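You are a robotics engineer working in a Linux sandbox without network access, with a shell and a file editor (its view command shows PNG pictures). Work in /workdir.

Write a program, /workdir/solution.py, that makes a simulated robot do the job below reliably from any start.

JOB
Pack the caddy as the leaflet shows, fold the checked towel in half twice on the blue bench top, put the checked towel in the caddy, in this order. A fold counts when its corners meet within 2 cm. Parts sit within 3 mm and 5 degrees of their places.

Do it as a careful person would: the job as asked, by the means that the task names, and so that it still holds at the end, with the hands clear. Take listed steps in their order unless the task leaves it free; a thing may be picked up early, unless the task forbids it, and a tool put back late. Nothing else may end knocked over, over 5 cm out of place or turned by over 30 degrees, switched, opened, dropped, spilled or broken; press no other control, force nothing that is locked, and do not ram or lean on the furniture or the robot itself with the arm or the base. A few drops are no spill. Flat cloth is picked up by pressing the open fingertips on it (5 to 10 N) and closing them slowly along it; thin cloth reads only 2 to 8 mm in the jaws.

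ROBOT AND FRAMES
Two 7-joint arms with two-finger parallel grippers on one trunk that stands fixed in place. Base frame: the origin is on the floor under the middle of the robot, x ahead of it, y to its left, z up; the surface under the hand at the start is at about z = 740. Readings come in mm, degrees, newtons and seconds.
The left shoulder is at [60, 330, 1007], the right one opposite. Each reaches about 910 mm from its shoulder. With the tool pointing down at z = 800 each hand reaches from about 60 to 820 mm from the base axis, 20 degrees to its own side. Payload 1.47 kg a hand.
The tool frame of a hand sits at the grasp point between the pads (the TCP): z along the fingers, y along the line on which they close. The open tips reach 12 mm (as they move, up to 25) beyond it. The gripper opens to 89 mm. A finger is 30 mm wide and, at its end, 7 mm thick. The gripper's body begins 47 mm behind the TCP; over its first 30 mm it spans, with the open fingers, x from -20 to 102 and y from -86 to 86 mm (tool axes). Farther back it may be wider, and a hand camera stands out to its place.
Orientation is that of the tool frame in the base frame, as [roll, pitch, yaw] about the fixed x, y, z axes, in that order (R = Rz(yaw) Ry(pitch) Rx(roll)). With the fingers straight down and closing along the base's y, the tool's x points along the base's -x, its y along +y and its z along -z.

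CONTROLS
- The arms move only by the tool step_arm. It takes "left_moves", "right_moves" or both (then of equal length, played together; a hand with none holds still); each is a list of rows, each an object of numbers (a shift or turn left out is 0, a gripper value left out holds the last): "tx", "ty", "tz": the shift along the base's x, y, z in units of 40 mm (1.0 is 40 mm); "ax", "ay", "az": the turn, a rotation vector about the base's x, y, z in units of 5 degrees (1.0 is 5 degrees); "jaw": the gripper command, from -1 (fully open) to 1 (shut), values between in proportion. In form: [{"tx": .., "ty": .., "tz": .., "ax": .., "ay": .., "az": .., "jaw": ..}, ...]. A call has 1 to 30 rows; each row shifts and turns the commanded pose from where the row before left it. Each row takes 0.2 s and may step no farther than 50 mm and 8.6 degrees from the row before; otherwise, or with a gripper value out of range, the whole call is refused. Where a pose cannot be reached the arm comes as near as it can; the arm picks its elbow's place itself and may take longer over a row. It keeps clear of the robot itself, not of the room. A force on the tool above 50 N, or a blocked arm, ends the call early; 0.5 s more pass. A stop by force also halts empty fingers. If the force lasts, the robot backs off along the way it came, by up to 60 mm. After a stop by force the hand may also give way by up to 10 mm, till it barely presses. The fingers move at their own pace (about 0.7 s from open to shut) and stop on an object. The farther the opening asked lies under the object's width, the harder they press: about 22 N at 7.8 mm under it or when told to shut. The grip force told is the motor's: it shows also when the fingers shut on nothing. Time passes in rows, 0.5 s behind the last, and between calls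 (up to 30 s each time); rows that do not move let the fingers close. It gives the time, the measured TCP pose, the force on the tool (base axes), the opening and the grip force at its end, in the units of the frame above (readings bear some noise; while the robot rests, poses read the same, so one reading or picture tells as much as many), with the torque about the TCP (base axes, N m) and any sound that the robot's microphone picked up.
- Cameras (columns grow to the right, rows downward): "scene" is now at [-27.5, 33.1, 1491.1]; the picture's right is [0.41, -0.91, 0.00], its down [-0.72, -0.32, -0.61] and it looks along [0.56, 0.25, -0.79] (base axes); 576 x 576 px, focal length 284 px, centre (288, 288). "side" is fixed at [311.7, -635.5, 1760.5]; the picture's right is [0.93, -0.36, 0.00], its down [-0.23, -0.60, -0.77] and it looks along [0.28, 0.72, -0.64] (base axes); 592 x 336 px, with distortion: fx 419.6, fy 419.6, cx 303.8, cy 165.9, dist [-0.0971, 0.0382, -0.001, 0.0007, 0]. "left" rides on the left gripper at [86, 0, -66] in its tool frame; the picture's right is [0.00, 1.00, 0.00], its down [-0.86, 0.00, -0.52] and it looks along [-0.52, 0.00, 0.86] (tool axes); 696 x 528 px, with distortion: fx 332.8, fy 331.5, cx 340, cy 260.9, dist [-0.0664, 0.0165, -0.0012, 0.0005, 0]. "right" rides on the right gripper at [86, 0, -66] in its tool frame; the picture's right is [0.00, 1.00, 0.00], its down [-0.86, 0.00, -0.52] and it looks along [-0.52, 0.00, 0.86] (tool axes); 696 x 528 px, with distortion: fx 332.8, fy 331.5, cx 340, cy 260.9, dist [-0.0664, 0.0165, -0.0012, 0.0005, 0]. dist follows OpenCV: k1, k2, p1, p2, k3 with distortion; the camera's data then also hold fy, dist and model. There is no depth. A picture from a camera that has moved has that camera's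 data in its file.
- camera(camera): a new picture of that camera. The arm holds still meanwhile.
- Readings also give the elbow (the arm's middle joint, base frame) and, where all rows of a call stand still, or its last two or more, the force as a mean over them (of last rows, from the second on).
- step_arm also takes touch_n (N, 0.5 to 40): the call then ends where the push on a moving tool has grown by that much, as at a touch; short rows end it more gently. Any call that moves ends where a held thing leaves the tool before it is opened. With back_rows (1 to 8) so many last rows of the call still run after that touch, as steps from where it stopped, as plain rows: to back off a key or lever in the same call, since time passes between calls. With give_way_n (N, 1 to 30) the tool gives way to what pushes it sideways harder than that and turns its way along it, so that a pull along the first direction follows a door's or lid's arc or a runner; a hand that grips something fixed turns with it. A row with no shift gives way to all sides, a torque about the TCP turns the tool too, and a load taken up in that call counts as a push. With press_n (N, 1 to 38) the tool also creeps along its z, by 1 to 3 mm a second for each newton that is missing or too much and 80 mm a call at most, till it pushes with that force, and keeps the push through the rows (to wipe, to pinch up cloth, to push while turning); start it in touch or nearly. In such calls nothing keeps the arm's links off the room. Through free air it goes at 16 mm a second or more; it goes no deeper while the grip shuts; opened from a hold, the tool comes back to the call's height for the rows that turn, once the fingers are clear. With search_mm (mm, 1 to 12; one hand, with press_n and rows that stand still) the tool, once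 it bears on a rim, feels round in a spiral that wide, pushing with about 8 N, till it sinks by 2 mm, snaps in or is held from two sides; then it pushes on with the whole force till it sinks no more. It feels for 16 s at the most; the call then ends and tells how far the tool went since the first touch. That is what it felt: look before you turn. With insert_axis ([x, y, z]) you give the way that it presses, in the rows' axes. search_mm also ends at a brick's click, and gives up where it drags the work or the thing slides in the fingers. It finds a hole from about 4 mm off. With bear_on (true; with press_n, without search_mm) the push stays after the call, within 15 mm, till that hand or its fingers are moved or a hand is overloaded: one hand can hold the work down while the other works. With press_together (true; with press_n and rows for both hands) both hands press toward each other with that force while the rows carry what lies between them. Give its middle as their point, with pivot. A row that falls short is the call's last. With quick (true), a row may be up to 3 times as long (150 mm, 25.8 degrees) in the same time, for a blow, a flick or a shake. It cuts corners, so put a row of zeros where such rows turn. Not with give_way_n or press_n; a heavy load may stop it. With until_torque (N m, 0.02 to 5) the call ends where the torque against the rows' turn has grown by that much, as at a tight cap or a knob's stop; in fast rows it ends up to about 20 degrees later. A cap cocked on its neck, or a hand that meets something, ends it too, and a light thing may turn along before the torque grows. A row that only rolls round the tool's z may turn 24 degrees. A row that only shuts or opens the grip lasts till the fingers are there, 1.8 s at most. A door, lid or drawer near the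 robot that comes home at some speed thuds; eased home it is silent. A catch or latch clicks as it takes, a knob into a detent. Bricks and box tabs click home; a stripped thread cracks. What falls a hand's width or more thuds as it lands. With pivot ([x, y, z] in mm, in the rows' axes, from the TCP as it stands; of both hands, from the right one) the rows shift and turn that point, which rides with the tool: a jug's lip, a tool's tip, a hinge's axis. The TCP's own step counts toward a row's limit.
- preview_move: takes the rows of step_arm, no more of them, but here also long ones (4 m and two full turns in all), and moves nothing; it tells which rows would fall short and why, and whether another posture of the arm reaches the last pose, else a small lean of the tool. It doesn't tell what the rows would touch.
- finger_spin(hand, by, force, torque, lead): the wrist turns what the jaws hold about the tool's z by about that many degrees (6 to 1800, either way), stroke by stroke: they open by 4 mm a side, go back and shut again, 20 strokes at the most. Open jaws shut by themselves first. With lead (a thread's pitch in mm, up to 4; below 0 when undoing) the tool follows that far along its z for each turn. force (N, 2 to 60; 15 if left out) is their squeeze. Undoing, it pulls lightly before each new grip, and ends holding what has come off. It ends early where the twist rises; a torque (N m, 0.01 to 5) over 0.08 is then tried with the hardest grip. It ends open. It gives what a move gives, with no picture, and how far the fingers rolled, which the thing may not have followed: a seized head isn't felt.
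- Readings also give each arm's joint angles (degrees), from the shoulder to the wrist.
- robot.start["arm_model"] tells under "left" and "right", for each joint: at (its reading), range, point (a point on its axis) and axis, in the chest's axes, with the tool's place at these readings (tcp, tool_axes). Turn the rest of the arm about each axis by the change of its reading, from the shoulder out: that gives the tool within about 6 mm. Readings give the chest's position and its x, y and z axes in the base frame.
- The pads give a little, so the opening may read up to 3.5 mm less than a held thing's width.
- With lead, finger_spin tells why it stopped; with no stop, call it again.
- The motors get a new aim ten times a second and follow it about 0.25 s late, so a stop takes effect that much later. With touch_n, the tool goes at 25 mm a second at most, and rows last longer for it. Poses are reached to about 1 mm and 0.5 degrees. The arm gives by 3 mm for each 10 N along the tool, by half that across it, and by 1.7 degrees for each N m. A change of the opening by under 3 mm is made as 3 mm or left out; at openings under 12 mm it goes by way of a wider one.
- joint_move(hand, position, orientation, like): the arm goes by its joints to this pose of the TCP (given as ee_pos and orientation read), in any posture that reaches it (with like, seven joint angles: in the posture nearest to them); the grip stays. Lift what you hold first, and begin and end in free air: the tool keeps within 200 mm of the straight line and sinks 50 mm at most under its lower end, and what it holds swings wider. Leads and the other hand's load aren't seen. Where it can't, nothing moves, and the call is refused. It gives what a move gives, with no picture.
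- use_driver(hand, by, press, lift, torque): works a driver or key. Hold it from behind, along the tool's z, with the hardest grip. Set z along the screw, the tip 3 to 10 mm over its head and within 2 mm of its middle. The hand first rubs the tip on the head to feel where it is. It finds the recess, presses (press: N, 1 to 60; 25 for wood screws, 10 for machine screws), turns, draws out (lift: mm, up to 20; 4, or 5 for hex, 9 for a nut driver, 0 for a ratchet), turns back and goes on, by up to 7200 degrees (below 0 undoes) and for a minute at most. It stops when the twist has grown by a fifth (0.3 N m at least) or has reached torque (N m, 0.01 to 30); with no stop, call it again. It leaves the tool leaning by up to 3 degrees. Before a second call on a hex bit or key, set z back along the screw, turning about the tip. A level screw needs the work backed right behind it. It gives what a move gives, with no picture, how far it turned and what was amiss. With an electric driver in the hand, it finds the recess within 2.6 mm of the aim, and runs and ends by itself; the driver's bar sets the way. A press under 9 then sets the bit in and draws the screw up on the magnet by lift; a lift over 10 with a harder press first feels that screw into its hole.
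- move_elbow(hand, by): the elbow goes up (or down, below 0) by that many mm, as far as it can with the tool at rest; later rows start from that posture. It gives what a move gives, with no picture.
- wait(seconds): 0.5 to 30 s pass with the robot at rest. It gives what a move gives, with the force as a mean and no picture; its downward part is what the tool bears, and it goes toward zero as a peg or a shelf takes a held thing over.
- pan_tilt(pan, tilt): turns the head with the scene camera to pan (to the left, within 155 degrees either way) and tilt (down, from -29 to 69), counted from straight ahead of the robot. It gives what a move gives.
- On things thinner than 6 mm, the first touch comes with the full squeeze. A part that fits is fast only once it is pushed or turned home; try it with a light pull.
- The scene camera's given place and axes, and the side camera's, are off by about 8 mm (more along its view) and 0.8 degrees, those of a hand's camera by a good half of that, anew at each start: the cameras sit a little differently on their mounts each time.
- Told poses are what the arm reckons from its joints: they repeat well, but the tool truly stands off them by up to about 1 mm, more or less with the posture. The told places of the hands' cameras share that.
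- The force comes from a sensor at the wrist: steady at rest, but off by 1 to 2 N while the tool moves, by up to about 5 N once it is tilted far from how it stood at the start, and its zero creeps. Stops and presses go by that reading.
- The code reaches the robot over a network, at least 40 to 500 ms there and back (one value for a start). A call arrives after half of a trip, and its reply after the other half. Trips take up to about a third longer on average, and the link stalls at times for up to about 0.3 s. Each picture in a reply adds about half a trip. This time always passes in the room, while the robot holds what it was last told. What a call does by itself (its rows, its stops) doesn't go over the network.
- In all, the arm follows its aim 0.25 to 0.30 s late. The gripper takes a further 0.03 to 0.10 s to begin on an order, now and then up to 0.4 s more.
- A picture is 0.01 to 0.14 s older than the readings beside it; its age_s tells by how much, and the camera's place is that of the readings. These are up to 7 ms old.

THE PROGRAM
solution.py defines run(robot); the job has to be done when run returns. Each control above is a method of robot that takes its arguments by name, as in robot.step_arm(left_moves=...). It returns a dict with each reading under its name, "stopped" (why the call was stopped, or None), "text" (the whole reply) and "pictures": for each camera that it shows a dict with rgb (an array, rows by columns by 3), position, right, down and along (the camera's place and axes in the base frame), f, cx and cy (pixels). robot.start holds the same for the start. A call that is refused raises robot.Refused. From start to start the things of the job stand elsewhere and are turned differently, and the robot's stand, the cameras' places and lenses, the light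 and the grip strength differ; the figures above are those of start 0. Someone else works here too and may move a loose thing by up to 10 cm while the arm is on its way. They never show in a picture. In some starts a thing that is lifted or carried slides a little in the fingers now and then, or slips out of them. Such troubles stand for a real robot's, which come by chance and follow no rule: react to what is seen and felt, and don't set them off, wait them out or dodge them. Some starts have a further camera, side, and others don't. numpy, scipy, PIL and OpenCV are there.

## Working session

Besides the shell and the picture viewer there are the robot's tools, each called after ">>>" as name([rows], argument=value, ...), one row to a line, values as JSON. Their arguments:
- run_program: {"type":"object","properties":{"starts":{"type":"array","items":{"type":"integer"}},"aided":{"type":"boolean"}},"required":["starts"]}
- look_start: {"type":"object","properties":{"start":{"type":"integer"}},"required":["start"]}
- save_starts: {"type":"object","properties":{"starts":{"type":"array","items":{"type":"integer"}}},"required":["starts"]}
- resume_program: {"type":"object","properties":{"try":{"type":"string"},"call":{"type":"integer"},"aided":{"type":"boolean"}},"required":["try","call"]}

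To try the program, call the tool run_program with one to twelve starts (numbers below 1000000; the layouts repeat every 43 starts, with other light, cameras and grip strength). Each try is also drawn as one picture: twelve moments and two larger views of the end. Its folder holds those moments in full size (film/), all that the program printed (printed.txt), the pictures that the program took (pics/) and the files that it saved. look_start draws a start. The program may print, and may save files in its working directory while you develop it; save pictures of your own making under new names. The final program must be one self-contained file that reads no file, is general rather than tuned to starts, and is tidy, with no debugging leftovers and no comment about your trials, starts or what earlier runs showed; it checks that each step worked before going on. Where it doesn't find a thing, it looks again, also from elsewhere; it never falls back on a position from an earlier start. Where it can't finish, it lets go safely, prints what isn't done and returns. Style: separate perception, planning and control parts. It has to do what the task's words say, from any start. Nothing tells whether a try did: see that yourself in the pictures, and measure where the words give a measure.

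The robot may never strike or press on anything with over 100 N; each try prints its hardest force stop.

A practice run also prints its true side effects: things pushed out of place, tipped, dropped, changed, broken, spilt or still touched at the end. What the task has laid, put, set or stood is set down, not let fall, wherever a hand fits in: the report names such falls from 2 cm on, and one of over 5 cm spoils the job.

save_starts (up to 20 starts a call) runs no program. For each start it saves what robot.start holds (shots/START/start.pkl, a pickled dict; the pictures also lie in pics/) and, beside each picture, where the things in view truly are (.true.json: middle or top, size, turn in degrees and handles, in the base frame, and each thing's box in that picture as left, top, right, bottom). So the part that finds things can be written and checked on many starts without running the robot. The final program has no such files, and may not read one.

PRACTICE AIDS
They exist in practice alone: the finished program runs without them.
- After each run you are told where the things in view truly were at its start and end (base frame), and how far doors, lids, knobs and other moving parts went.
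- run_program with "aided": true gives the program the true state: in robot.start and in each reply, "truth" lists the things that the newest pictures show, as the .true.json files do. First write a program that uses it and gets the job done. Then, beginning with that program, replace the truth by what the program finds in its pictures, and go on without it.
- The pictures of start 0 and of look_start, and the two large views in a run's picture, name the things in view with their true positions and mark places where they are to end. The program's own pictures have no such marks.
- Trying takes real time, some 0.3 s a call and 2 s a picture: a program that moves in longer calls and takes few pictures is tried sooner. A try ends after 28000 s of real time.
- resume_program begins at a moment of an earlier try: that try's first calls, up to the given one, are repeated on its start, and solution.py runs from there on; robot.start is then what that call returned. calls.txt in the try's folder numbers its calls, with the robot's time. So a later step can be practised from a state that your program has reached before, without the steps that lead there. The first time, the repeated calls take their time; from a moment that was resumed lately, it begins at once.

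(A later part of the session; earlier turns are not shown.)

```bash
cd /workdir; cat src/c_plan.py
```

```text
# ======================================================================================
# Planning
# ======================================================================================

def hand_points(opening):
    """Points on the fingers, the gripper, its camera and the wrist, in the tool frame."""
    outline = finger_outline(opening)
    along = np.concatenate([np.linspace(a, b, 5)[:-1] for a, b in zip(outline, outline[1:])])
    pad = [(15, opening / 2, tip_reach(opening) - back) for back in (0, 13, 26, 39)]
    fingers = [(across * x, side * y, z) for x, y, z in [*along, *pad] for across in (-1, -.5, 0, .5, 1) for side in (-1, 1)]
    wrist = [(*(heading(angle) * radius), z) for angle in range(0, 360, 24)
             for z, radius in ((-125, 42), (-150, 46), (-180, 48), (-210, 55), (-250, 65), (-300, 65))]
    return np.concatenate([fingers, wrist, box_points((-22, -50, -120), (22, 50, -47), 15),
                           box_points((-56, -20, -120), (-30, 20, -77), 14), box_points((20, -24, -112), (76, 24, -84), 19),
                           box_points((74, -46, -98), (112, 46, -57), 14)])


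@dataclass
class Scene:
    """What is known of the bench, and how much room there is over it."""
    corner: np.ndarray = None
    caddy: Frame = None
    leaflet: Frame = None
    towel: Cloth = None
    loose: dict = field(default_factory=dict)
    packed: list = field(default_factory=list)

    @property
    def parts(self):
        return [*self.loose.values(), *(seated(kind, self.caddy) for kind in self.packed)]

    def without(self, kind):
        return replace(self, loose={other: part for other, part in self.loose.items() if other != kind},
                       packed=[other for other in self.packed if other != kind])

    def note(self, kind, loose=None, packed=False):
        """Notes a kind as loose at a place, or as packed, or else as unseen."""
        others = self.without(kind)
        self.loose, self.packed = {**others.loose, **({kind: loose} if loose else {})}, others.packed + [kind] * packed

    def ground_at(self, points):
        """The height of what a part would rest on at each point."""
        local = self.caddy.to_local(points)
        on_towel = self.towel and np.all(np.abs(self.towel.frame.to_local(points)) < self.towel.size / 2, -1)
        return np.where(np.all(np.abs(local) < CADDY_HALF, -1), np.where(local[..., 1] > BLOCK_FROM_Y, BLOCK_Z, FLOOR_Z),
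                        np.where(on_towel, TOWEL_Z, 0.0))

    def spots(self, spacing):
        """A grid over the bench, in front of the leaflet, at the height of the ground."""
        ticks = (np.arange(low, low + size, spacing) for low, size in zip(self.corner, BENCH_SIZE))
        grid = np.stack(np.meshgrid(*ticks), -1).reshape(-1, 2)
        local = self.leaflet.to_local(grid)
        return at_height(grid, self.ground_at(grid))[(local[:, 0] < 0) | (np.abs(local[:, 1]) > LEAFLET_HALF_WIDTH)]

    def room(self, points):
        """The distance from each point to the nearest thing that stands on the bench, or to the walls behind it."""
        z = points[..., 2]
        gaps = [np.full(z.shape, 200.0)]

        def prism(outside, top):
            gaps.append(np.hypot(np.maximum(outside, 0), np.maximum(z - top, 0)))

        def beyond(local, middle, half):
            return np.linalg.norm(np.maximum(np.abs(local - middle) - half, 0), axis=-1)

        if self.corner is not None:
            gaps.append(np.min(self.corner + BENCH_SIZE + GAP_TO_WALLS - points[..., :2], -1).clip(0))
        for part in self.parts:
            if part.standing:
                distance = np.linalg.norm(points[..., :2] - part.middle[:2], axis=-1)
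                for bottom, top, lower, upper, _ in part.kind.sections:
                    prism(distance - max(lower, upper), part.foot[2] + max(bottom * part.axis[2], top * part.axis[2]))
            else:
                frame, body = Frame(*part.middle[:2], bearing(part.axis)), part.points
                prism(beyond(frame.to_local(points), 0, np.abs(frame.to_local(body)).max(0)), body[:, 2].max())
        if self.caddy:
            local = self.caddy.to_local(points)
            inside = np.min(np.array(TRAY_HALF) - np.abs(local - TRAY_MIDDLE), axis=-1)
            prism(np.maximum(beyond(local, 0, CADDY_HALF), inside), np.where(local[..., 1] < BLOCK_FROM_Y + 2, WALL_Z, BLOCK_Z))
            peg = next(kind.seat for kind in KINDS if kind.on_peg)
            prism(np.linalg.norm(local - peg, axis=-1) - PEG_RADIUS, PEG_Z)
        if self.leaflet:
            local = self.leaflet.to_local(points)
            front = np.clip(z, 0, LEAFLET_HEIGHT) * LEAFLET_LEAN / LEAFLET_HEIGHT
            outside = np.hypot(np.maximum(np.maximum(0.89 * (front - local[..., 0]), local[..., 0] - LEAFLET_DEPTH), 0),
                               np.maximum(np.abs(local[..., 1]) - LEAFLET_HALF_WIDTH, 0))
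            prism(outside - 10, LEAFLET_HEIGHT + 10)
        if self.towel:
            prism(beyond(self.towel.frame.to_local(points), 0, self.towel.size / 2), 3)
        return np.min(gaps, 0)

    def clearance(self, poses, points, spare=0):
        """For each pose, the least room left round points of the tool frame; those within spare of the
        TCP's own plane may come 6 mm nearer. The wrist's joint hangs below a hand that is tilted far."""
        placed = np.array([pose[:3] + points @ axes_of(pose).T for pose in poses])
        near = points[:, 2] > -spare
        room = self.room(placed)
        room = np.minimum(np.where(near & (room > 1.5), room + 6 * (placed[..., 2] > BLOCK_Z), room),
                          np.where(near, 200, placed[..., 2]))
        wrists = np.array([pose[:3] + axes_of(pose) @ WRIST_IN_HAND for pose in poses])
        wrist_room = np.minimum(self.room(wrists), wrists[:, 2]) - WRIST_RADIUS
        return np.minimum(room.min(1), np.where(np.array(poses)[:, 4] > 40, wrist_room, np.inf))


def nearby(spots, point, reach):
    return spots[np.linalg.norm(spots[:, :2] - point[:2], axis=1) < reach]


def reach_to_spare(hand, pose):
    """How much longer the arm is than the pose needs; below zero it is out of reach."""
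    along = axes_of(pose)[:, 2]
    to_shoulder = SHOULDER[hand] - (pose[:3] + WRIST_IN_HAND[2] * along)
    axial = to_shoulder @ along
    stretch = np.hypot(axial, length(to_shoulder - axial * along) + WRIST_IN_HAND[0])
    return min(640 - stretch, stretch - 170)


def outward(hand, point):
    """The azimuth at which the wrist's last joint is in the middle of its range."""
    return bearing(np.asarray(point)[:2] - SHOULDER[hand][:2])


def look_pose(target, azimuth, tilt, distance):
    """The pose from which the hand's camera sees the target a little above the picture's middle."""
    pose = pose_of(0, 0, 0, azimuth, tilt)
    pose[:3] = target - axes_of(pose) @ (CAMERA_IN_HAND + distance * np.array([-0.36, 0, 0.933]))
    return pose


def plan_looks(scene, point, turns, distance, tilts=21):
    """For each turn from the arm's own direction, the nearest pose in reach that looks down on the point."""
    poses = []
    for turn, tilt in np.broadcast(turns, tilts):
        choices = (look_pose(point, outward("left", point) + turn * share, tilt + more, distance)
                   for share in (1, 0.7, 0.4) for more in (0, 12, 24, 36))
        poses += islice((pose for pose in choices if reach_to_spare("left", pose) > 0
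                         and scene.clearance([pose], hand_points(FULL_OPENING))[0] > 20), 1)
    return poses


def along_part(part, azimuth):
    """The nearest azimuth that has the fingers on both sides of a lying part."""
    return azimuth + (bearing(part.axis) - azimuth + 90) % 180 - 90 if part.lying else azimuth


def holding_pose(part, azimuth, tilt):
    """The pose that has the part between the pads, 12 mm from their tips. The fingers' lowest corner is at
    a standing part's tip height, or else under its waist."""
    kind, lean = part.kind, np.radians(tilt)
    corner = 12 * np.cos(lean) + 15 * abs(np.sin(lean))
    floor = BLOCK_Z if part.waist[2] > BLOCK_Z + 7 else part.ground
    tips = part.ground + kind.tip_height if part.standing else max(floor + 3.5, part.waist[2] - (15 if part.lying else corner + 3))
    pose = pose_of(*part.waist[:2], tips + corner, along_part(part, azimuth), tilt)
    pose[:3] -= axes_of(pose)[:, 2] * (tip_reach(2 * kind.grip_radius) - 12)
    return pose


def pressing_pose(part, azimuth, tilt, roll):
    """The pose that has the fingertips, one radius apart, astride a lying part or on top of any other."""
    kind, top = part.kind, part.points[part.points[:, 2].argmax()]
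    point, short = (part.waist, 0.87 * kind.grip_radius) if part.lying else (top if part.askew else at_height(part.waist, top[2]), 0)
    pose = pose_of(*point + UP * 15 * abs(np.sin(np.radians(tilt))), along_part(part, azimuth), tilt, roll)
    pose[:3] -= axes_of(pose)[:, 2] * (tip_reach(kind.grip_radius) + short)
    return pose


def resting_pose(part, grasp, spot, azimuth, lean=0):
    """The pose, at this azimuth, that rests the part which is held at grasp on a spot, leaning toward the azimuth:
    by 0 it stands, by 90 either way it lies and by 180 it is upside down."""
    in_hand = part.axis @ axes_of(grasp)
    pose = pose_of(0, 0, 0, azimuth, wrap(np.degrees(np.arctan2(in_hand[0], -in_hand[2])) - lean))
    turned = part.carried(grasp, pose)
    pose[:3] = spot - at_height(turned.middle, turned.ground)
    return pose


def approach_opening(kind):
    return 2 * kind.grip_radius + 18


def release_opening(kind):
    return 2 * kind.grip_radius + 9


def headroom(part):
    """How far the hand rises from a grasp to be well clear of the part."""
    standing, lying = part.kind.height - part.kind.tip_height + 22, 2 * part.kind.radius + 30
    return standing if part.standing else lying if part.lying else max(standing, lying)


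def rank_poses(scene, poses, opening, rise, margin=4):
    """The left hand's poses that are in reach, also rise higher, and clear of the scene, as (score, pose), best first."""
    poses = [pose for pose in poses if abs(pose[3] - outward("left", pose)) < 160
             and min(reach_to_spare("left", pose), reach_to_spare("left", shifted(pose, z=rise))) > 0]
    if not poses:
        return []
    room = scene.clearance(poses, hand_points(opening), spare=1)
    scored = [(min(gap, 16) - 0.02 * abs(pose[3] - outward("left", pose)) + 0.05 * min(reach_to_spare("left", pose), 60)
               - max(0.1 * pose[4], -0.4 * pose[4]), pose) for gap, pose in zip(room, poses) if gap > margin]
    return sorted(scored, key=lambda item: -item[0])


def azimuths(point, step=10):
    return outward("left", point) + np.arange(-140, 141, step)


def azimuths_at(part):
    """The azimuths at which the fingers close nearly square to the part's axis."""
    if part.lying:
        return outward("left", part.middle) + np.array([-180, 0, 180])
    choices = azimuths(part.middle)
    return choices[np.abs(part.axis[:2] @ heading(choices + 90)) < min(0.3, 15 / part.kind.height)]


def rank_grasps(scene, part, tilt):
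    others = scene.without(part.kind)
    if not part.standing or part.ground > 0:
        others = replace(others, towel=None)
    return rank_poses(others, [holding_pose(part, azimuth, tilt) for azimuth in azimuths_at(part)], approach_opening(part.kind), 90)


@dataclass(frozen=True)
class Transfer:
    """A way to move a part: it is grasped, and rested on a spot as resting_pose has it."""
    score: float
    part: Part
    grasp: np.ndarray
    spot: np.ndarray
    azimuth: float
    lean: float

    @property
    def result(self):
        return self.part.carried(self.grasp, resting_pose(self.part, self.grasp, self.spot, self.azimuth, self.lean))


def plan_transfers(scene, part, spots, leans=(0,)):
    """The ways to rest a part on one of the spots, best first. One that is laid down points along the arm."""
    plans = []
    for tilt, lean in product((0, 15, 30, 42, 52, 60, 68, -15, -25), leans):
        for (score, grasp), spot in product(rank_grasps(scene, part, tilt)[:2], spots):
            choices = outward("left", spot) + np.arange(-30, 31, 15) if abs(lean) == 90 else azimuths(spot)
            if -45 < resting_pose(part, grasp, spot, 0, lean)[4] < 80:
                poses = [resting_pose(part, grasp, spot, azimuth, lean) for azimuth in choices]
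                plans += [Transfer(score + more, part, grasp, spot, release[3], lean) for more, release
                          in rank_poses(scene.without(part.kind), poses, release_opening(part.kind), 110)[:2]]
    return sorted(plans, key=lambda plan: -plan.score)


@dataclass(frozen=True)
class Drag:
    """A way to move a part that cannot be grasped: it is pressed on and dragged by shift."""
    score: float
    part: Part
    press: np.ndarray
    shift: np.ndarray


def plan_drags(scene, part):
    """The ways to drag a part to where it can be grasped, best first. The top of one that is askew is dragged
    toward upright, or else some other way."""
    others, shares = replace(scene.without(part.kind), towel=None), np.linspace(0, 1, 9)
    choices = product(azimuths(part.middle, 20) if part.askew else azimuths_at(part), (0, 20, 40, -20),
                      (0,) if part.standing else (0, -14, 14, -28, 28))
    presses = rank_poses(others, [pressing_pose(part, *angles) for angles in choices], part.kind.grip_radius, 50, 2)
    presses = [press for _, press in sorted(presses, key=lambda item: 0.2 * abs(item[1][5]) - item[0])]

    def best_press(shift, candidates):
        return islice((press for press in candidates if reach_to_spare("left", shifted(press, *shift)) > 0 and others.clearance(
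            [shifted(press, *shift * share) for share in shares], hand_points(part.kind.grip_radius)).min() > 1), 1)

    if part.askew:
        shifts = at_height(40 * length(part.axis[:2]) * heading(bearing(part.axis) + np.array([180, 0, 90, -90])).T, -6)
        return [Drag(0, part, press, shift) for shift in shifts for press in best_press(shift, presses[:40])]
    body, plans = part.points[part.points[:, 2] > part.ground + 4], []
    for spot in nearby(scene.spots(16), part.middle, 110):
        shift = at_height(spot - part.middle, 0)
        touching = np.sum(others.room(body + shares[:, None, None] * shift) < 2, 1)
        if abs(spot[2] - part.ground) > 3 or np.any(spot[:2] < scene.corner + 50) or touching.max() > touching[0] or touching[-1]:
            continue
        for press in best_press(shift, presses[:6]):
            grasps = [score for tilt in (0, 30) for score, _ in rank_grasps(scene, replace(part, foot=part.foot + shift), tilt)]
            if grasps:
                plans.append(Drag(max(grasps) - 0.06 * length(shift) - 8 * (spot[2] == TOWEL_Z), part, press, shift))
    return sorted(plans, key=lambda plan: -plan.score)


def plan_setting_aside(scene, part, grasp):
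    """The pose that rests the part which is held at grasp on a free spot, upright if that can be."""
    for lean in (0, 90, -90):
        poses = [resting_pose(part, grasp, spot, azimuth, lean) for spot in free_spots(scene) for azimuth in azimuths(spot, 20)]
        for _, pose in rank_poses(scene, [pose for pose in poses if -45 < pose[4] < 80], release_opening(part.kind), 110):
            return pose
    raise Trouble("there is no free spot")


def free_spots(scene, count=3):
    """Roomy places within easy reach where a part can wait, well apart from each other and from the bench's edges."""
    spots = scene.spots(20)
    spots = spots[(spots[:, 2] < FLOOR_Z) & np.all(spots[:, :2] > scene.corner + 70, 1)]
    scores = np.minimum(replace(scene, towel=None).room(at_height(spots, 15)), 130) - 15 * (spots[:, 2] > 0)
    scores += 0.6 * np.min(spots[:, :2] - scene.corner, 1).clip(0, 180)
    scores -= 0.4 * np.abs(np.linalg.norm(spots[:, :2] - SHOULDER["left"][:2], axis=1) - 470)
    if scene.towel:
        inside = np.min(scene.towel.size / 2 - np.abs(scene.towel.frame.to_local(spots)), 1)
        scores[(inside > -40) & (inside < 70)] = -np.inf
    chosen = []
    for _ in range(count):
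        chosen.append(spots[np.argmax(scores)])
        scores[np.linalg.norm(spots - chosen[-1], axis=1) < 90] = -np.inf
    return chosen


def plan_making_room(scene, part, neighbours):
    """The ways to set aside the nearest neighbour that keeps the part from being grasped."""
    def can_grasp(scene):
        return any(rank_grasps(scene, part, tilt) for tilt in (0, 30, 52))

    cleared, plans = scene, []
    for other in sorted(neighbours, key=lambda other: (other.kind in scene.packed, length(other.middle - part.middle))):
        if not can_grasp(cleared.without(other.kind)):
            cleared = cleared.without(other.kind)
        elif not plans and not can_grasp(cleared):
            plans = plan_transfers(scene, other, free_spots(scene), (0, 90, -90, 180) if other.lean > 10 else (0,))
    return plans


def plan_packing(scene, kind):
    """The ways to make the next move toward packing a kind: its part into its seat; or else to a free spot,
    upright or such that it can be stood up from there; or else a neighbour out of its way; or else a drag into the open."""
    part = scene.loose[kind]
    plans = [] if part.askew else plan_transfers(scene, part, [seated(kind, scene.caddy).foot])
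    spots = free_spots(scene)
    plans = (plans or plan_transfers(scene, part, spots)
             or sorted(plan_transfers(scene, part, spots, (90, -90)), key=lambda plan: not plan_transfers(scene, plan.result, [plan.spot]))
             or plan_transfers(scene, part, spots, (180,)))
    if part.askew:
        return plans or plan_making_room(scene, part, scene.parts) or plan_drags(scene, part)
    plans = plans or plan_making_room(scene, part, scene.loose.values()) or plan_drags(scene, part)
    return plans or plan_making_room(scene, part, scene.parts)


def plan_route(scene, hand, start, goal, points, lowest, margin=18):
    """Poses that lead up from start, across and down to goal, with the points of the tool frame at
    least at the height lowest and clear of the scene while they cross."""
    def floor(pose):
        return lowest - (points @ axes_of(pose)[2]).min()

    def raised(pose, z):
        """The pose as near to that height as is in reach."""
        steps = [shifted(pose, z=rise) for rise in np.linspace(max(z - pose[2], 0), 0, 12)]
        return next((step for step in steps if reach_to_spare(hand, step) > 0), pose)

    def drawn_in(pose, pull):
        return shifted(pose, *-heading(outward(hand, pose)) * np.clip(length(pose[:2] - SHOULDER[hand][:2]) - 340, 0, pull))

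    level = max(floor(start + (goal - start) * share) for share in np.linspace(0, 1, 5))
    routes = []
    for extra, pull in product((0, 30, 60, 100, 150, 200), (0, 70, 150, 230)):
        stations = (start, drawn_in(start, pull), drawn_in(goal, pull), goal)
        routes.append((extra + 0.7 * pull, [raised(pose, level + extra) for pose in stations]))
    best_cost, best = np.inf, None
    for cost, crossing in sorted(routes, key=lambda route: route[0]):
        if cost >= best_cost:
            break
        poses = crossing[:1] + [pose for a, b in zip(crossing, crossing[1:]) for pose in between(a, b, 25, 12)]
        if min(reach_to_spare(hand, pose) for pose in poses) < -4:
            continue
        room = scene.clearance(poses, points).min()
        cost += 25 * max(margin - room, 0) + 5 * max(0, *(floor(pose) - pose[2] for pose in poses))
        if room > 4 and cost < best_cost:
            best_cost, best = cost, crossing
    if best is None:
        raise Trouble("there is no free way for the hand")
    return best + [goal]


def tips_at(point, z, azimuth, roll=0.0):
    """The pose that has the shut fingertips at this place."""
    pose = pose_of(*point[:2], z, azimuth, 0, roll)
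    pose[:3] -= axes_of(pose)[:, 2] * TIP_LENGTH
    return pose


def plan_first_fold(towel, corner):
    """Both hands pinch the towel's middle line near its ends and lift it, so that the halves hang side by side,
    and lay them down with the right end over the bench's edge. Gives the paths of both hands by stage."""
    left, right = towel.corners[2:].mean(0), towel.corners[:2].mean(0)
    half = length(left - right) / 2 - 25
    start = np.array([*(left + right) / 2, bearing(left - right) - 90])
    goal = np.array([max(corner[0] + 125, 359), corner[1] - OVERHANG + half + 29, 0])

    def paths(stations):
        return {hand: [tips_at(place[:2] + side * half * heading(place[2] + 90), z, place[2] - side * 90) for place, z in stations]
                for hand, side in SIDE.items()}

    def along(stations):
        return paths([(goal + (x, 0, 0), z) for x, z in stations])

    return {"approach": paths([(start, 100), (start, 14)]), "touch": paths([(start, -16)]), "peel": paths([(start, 30)]),
            "lift": paths([(place, 160) for place in np.linspace(start, goal + (60, 0, 0), 5)]),
            "lay": along([(75, 135), (55, 105), (-35, 20), (-75, 8)]), "leave": along([(-115, 10), (-115, 150)])}


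def plan_second_fold(strip, corner):
    """The right hand takes the strip's overhanging end and turns it over onto the other end. Gives its paths by stage."""
    right, left = strip.frame.to_base([(0, -strip.size[1] / 2), (0, strip.size[1] / 2)])
    start = np.array([right[0], corner[1] - 1.5])
    way = unit(left - right)
    goal = left - way * (start[1] - right[1] + 11)
    turns = np.linspace(0, np.pi, 25)[1:]

    def roll_in_reach(point, rolls):
        return next((roll for roll in rolls if reach_to_spare("right", tips_at(point, 12, 0, roll)) > 8), rolls[-1])

    last_roll = roll_in_reach(goal, range(-12, 7, 2))
    return {"approach": [tips_at(start - (0, 56), 60, 0, 60), tips_at(start - (0, 46), 10, 0, 60)], "grasp": [tips_at(start, 0, 0, 60)],
            "fold": [tips_at(start + (goal - start) * (1 - np.cos(turn)) / 2, 85 * np.sin(turn) + 12 * turn / np.pi, 0,
                             60 + (last_roll - 60) * turn / np.pi) for turn in turns],
            "leave": [tips_at(goal + way * 35, 12, 0, roll_in_reach(goal + way * 35, range(-6, 19, 2))), tips_at(goal + way * 20, 100, 0, 8)]}


def plan_packet_grasp(packet, corner):
    """The left hand takes the folded towel's loose end, which hangs over the bench's near edge, toward the side
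    with the four corners, which keeps them together. Gives its paths by stage."""
    def path(stations):
        return [tips_at((corner[0] + x, packet.frame.y + TOWARD_CORNERS), z, -90, roll) for x, z, roll in stations]

    return {"approach": path([(64, 150, 0), (0, 90, 36), (-16, 50, 45), (-16, 3, 48)]), "grasp": path([(-1, 0, 54)]),
            "lift": path([(9, 40, 45), (64, 130, 22), (124, 215, 0)])}


def plan_packet_laying(scene, hanging):
    """The paths, by stage, that lay the hanging towel along the caddy's tray, the same side up as before."""
    middle, plans = scene.caddy.to_base(TRAY_MIDDLE), []
    ahead = outward("left", middle)
    for way in (scene.caddy.yaw, scene.caddy.yaw + 180):
        azimuth, lane = ahead + wrap(way + 90 - ahead), Frame(*middle, way)

        def path(stations):
            return [tips_at(lane.to_base((along, 4 - TOWARD_CORNERS)), FLOOR_Z + z, azimuth, roll) for along, z, roll in stations]

        curve = [(-98 + 164 * gone, 14 + (hanging - 14) * high, 5 + 10 * min(1, 1.5 * high))
                 for gone, high in ((0, 1.05), (0.22, 0.9), (0.47, 0.7), (0.73, 0.42), (0.88, 0.2), (1, 0))]
        plan = {"hover": path([(-98, hanging + 45, 15)]), "lay": path(curve), "leave": path([(88, 16, 0), (92, 36, 0), (92, 110, 0)])}
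        poses = sum(plan.values(), [])
        spare = min(reach_to_spare("left", pose) for pose in poses)
        room = scene.clearance(poses, hand_points(30), spare=1).min()
        if spare > 0 and abs(azimuth - ahead) < 150:
            plans.append((min(spare, 30) + 4 * min(room, 12) - 0.1 * abs(azimuth - ahead) - 8 * np.cos(np.radians(way - ahead)), plan))
    if not plans:
        raise Trouble("the tray is out of reach")
    return max(plans, key=lambda plan: plan[0])[1]
```

```bash
cd /workdir; cp -r src dev/src_bak_063; python -m black --version 2>&1 | head -1; python -m yapf --version 2>&1 | head -1; awk 'length>120' src/*.py | wc -l; awk 'length>126' src/*.py | wc -l; awk 'length>120 {print FILENAME":"FNR": "$0}' src/*.py | sed 's/^src\///' | cut -c1-175
```

```text
python3.13: No module named black
python3.13: No module named yapf
52
30
a_base.py:233:         return np.concatenate([self.foot + self.axis * height + ring * radius for bottom, top, lower, upper, _ in self.kind.sections
a_base.py:234:                                for height, radius in np.linspace((bottom, lower), (top, upper), 2 + (top - bottom) // 18)])
b1_view.py:25:         self.lens = np.array([[picture["f"], 0, picture["cx"]], [0, picture.get("fy", picture["f"]), picture["cy"]], [0, 0, 1]])
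b1_view.py:32:         self.told_axes = Rotation.from_matrix(np.column_stack([picture[axis] for axis in ("right", "down", "along")])).as_matrix()
b2_caddy.py:72:         values = least_squares(misses, values, args=(matches,), loss="cauchy", f_scale=max(0.5, span / 6), max_nfev=12).x
b3_parts.py:25:                 skin.append((radial * radius + UP * height, normal(section, radial) * radius * (top - bottom) / count * 0.6, colour))
b3_parts.py:70:     points = np.concatenate([np.tile(rims, (count, 1, 1)), flank_normals * np.abs(radii)[:, None] + UP * heights[:, None]], 1)
b3_parts.py:78:     across, along = (np.sqrt(np.abs(value)) for value in (xx * y * y - 2 * xy * x * y + yy * x * x, xx * x * x + 2 * xy * x * y + yy * y * y))
b3_parts.py:136:     slides, shifts = (grid.reshape(-1, 1) for grid in np.meshgrid(np.arange(-6, part.kind.height - part.kind.tip_height, 2), (0, -2, 2)))
b3_parts.py:144:     return max(judge_part(view, free, part.kind, part.foot[None], part.axis[None], floor)[1][0] for view, free in sights)
b3_parts.py:167:         votes += np.column_stack([view.sample(likeness, view.project(near_marks)).mean(1), view.sample(free, view.project(marks))])
b3_parts.py:181:     return refine_best(sights, part.kind, *turned_about(part.kind, marks, range(0, 360, 30), range(18, 163, 18)), floor, free=True)
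b4_bench.py:8:     pattern = [("bench", 1, rectangle(near, near + 12, right, 400)), ("bench", -1, rectangle(near - 15, near, right, 400)),
b4_bench.py:9:                ("bench", -1, rectangle(near - 70, near - 20, right, 400)), ("cloth", -1, rectangle(near - 70, near - 20, right, 400)),
b4_bench.py:10:                ("bench", 1, rectangle(near, 300, right, right + 12)), ("bench", -1, rectangle(near, 300, right - 15, right))]
b4_bench.py:43:     cloth, red = ((from_above(views, colour, middle, reach, z, scale) > 0).astype(np.uint8) for colour in ("cloth", "check"))
b4_bench.py:49:     outline = max(cv2.findContours((patches == reds.argmax()).astype(np.uint8), cv2.RETR_EXTERNAL, cv2.CHAIN_APPROX_NONE)[0], key=len)
b4_bench.py:65:         return view.sample(view.rgb, view.project(at_height(frame.to_base(np.stack(np.meshgrid(ahead, sideways), -1)), z)))
c_plan.py:10:     fingers = [(across * x, side * y, z) for x, y, z in [*along, *pad] for across in (-1, -.5, 0, .5, 1) for side in (-1, 1)]
c_plan.py:14:                            box_points((-56, -20, -120), (-30, 20, -77), 14), box_points((20, -24, -112), (76, 24, -84), 19),
c_plan.py:45:         return np.where(np.all(np.abs(local) < CADDY_HALF, -1), np.where(local[..., 1] > BLOCK_FROM_Y, BLOCK_Z, FLOOR_Z),
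c_plan.py:79:             prism(np.maximum(beyond(local, 0, CADDY_HALF), inside), np.where(local[..., 1] < BLOCK_FROM_Y + 2, WALL_Z, BLOCK_Z))
c_plan.py:152:     tips = part.ground + kind.tip_height if part.standing else max(floor + 3.5, part.waist[2] - (15 if part.lying else corner + 3))
c_plan.py:161:     point, short = (part.waist, 0.87 * kind.grip_radius) if part.lying else (top if part.askew else at_height(part.waist, top[2]), 0)
c_plan.py:192:     """The left hand's poses that are in reach, also rise higher, and clear of the scene, as (score, pose), best first."""
c_plan.py:219:     return rank_poses(others, [holding_pose(part, azimuth, tilt) for azimuth in azimuths_at(part)], approach_opening(part.kind), 90)
c_plan.py:269:         return islice((press for press in candidates if reach_to_spare("left", shifted(press, *shift)) > 0 and others.clearance(
c_plan.py:279:         if abs(spot[2] - part.ground) > 3 or np.any(spot[:2] < scene.corner + 50) or touching.max() > touching[0] or touching[-1]:
c_plan.py:282:             grasps = [score for tilt in (0, 30) for score, _ in rank_grasps(scene, replace(part, foot=part.foot + shift), tilt)]
c_plan.py:291:         poses = [resting_pose(part, grasp, spot, azimuth, lean) for spot in free_spots(scene) for azimuth in azimuths(spot, 20)]
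c_plan.py:292:         for _, pose in rank_poses(scene, [pose for pose in poses if -45 < pose[4] < 80], release_opening(part.kind), 110):
c_plan.py:330:     upright or such that it can be stood up from there; or else a neighbour out of its way; or else a drag into the open."""
c_plan.py:335:              or sorted(plan_transfers(scene, part, spots, (90, -90)), key=lambda plan: not plan_transfers(scene, plan.result, [plan.spot]))
c_plan.py:355:         return shifted(pose, *-heading(outward(hand, pose)) * np.clip(length(pose[:2] - SHOULDER[hand][:2]) - 340, 0, pull))
c_plan.py:394:         return {hand: [tips_at(place[:2] + side * half * heading(place[2] + 90), z, place[2] - side * 90) for place, z in stations]
c_plan.py:400:     return {"approach": paths([(start, 100), (start, 14)]), "touch": paths([(start, -16)]), "peel": paths([(start, 30)]),
c_plan.py:406:     """The right hand takes the strip's overhanging end and turns it over onto the other end. Gives its paths by stage."""
c_plan.py:417:     return {"approach": [tips_at(start - (0, 56), 60, 0, 60), tips_at(start - (0, 46), 10, 0, 60)], "grasp": [tips_at(start, 0, 0, 60)],
c_plan.py:420:             "leave": [tips_at(goal + way * 35, 12, 0, roll_in_reach(goal + way * 35, range(-6, 19, 2))), tips_at(goal + way * 20, 100, 0, 8)]}
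c_plan.py:441:             return [tips_at(lane.to_base((along, 4 - TOWARD_CORNERS)), FLOOR_Z + z, azimuth, roll) for along, z, roll in stations]
c_plan.py:445:         plan = {"hover": path([(-98, hanging + 45, 15)]), "lay": path(curve), "leave": path([(88, 16, 0), (92, 36, 0), (92, 110, 0)])}
c_plan.py:450:             plans.append((min(spare, 30) + 4 * min(room, 12) - 0.1 * abs(azimuth - ahead) - 8 * np.cos(np.radians(way - ahead)), plan))
d_ctrl.py:63:                 self.state = self.robot.step_arm(**{f"{hand}_moves": rows[hand][first:first + 30] for hand in rows}, **options)
d_ctrl.py:74:             rows = {hand: [dict(row, jaw=jaw_command(opening)) for row in hand_rows] for hand, hand_rows in rows.items()}
d_ctrl.py:140:         return self.state["chest position"] + chest @ position, Rotation.from_matrix(chest @ axes).as_euler("xyz", degrees=True)
e_job.py:29:             hands.move("left", *plan_route(self.scene, "left", hands.pose("left"), goal, points, lowest), slack=slack, **options)
e_job.py:90:                                                         (20, 14, 10, 6, 4), np.zeros(6)) for turn in (0, 180)), key=lambda fit: fit[3])
e_job.py:133:                 self.find_parts(views, [kind], spots if reach == np.inf else nearby(spots, near, reach), enough=np.inf, least=FAINT)
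e_job.py:166:         found = quality > 0.45 and outline_caddy(views, caddy.origin, 0, [caddy.yaw])[0] > 0.15 if moved else quality > 0.36
e_job.py:310:         rating, found = refine_part(sights_of(views, scene.without(kind).parts, part.middle), scene.loose.get(kind, part))
e_job.py:423:         self.hands.move("right", pose_of(pose[0], pose[1] - 60, max(pose[2], 200), pose[3]), RIGHT_REST, opening=FULL_OPENING)
e_job.py:567:         towel = box_points((TOWARD_CORNERS - 90, -20, TIP_LENGTH), (TOWARD_CORNERS + 72, 20, TIP_LENGTH + hanging + 10), 20)
```

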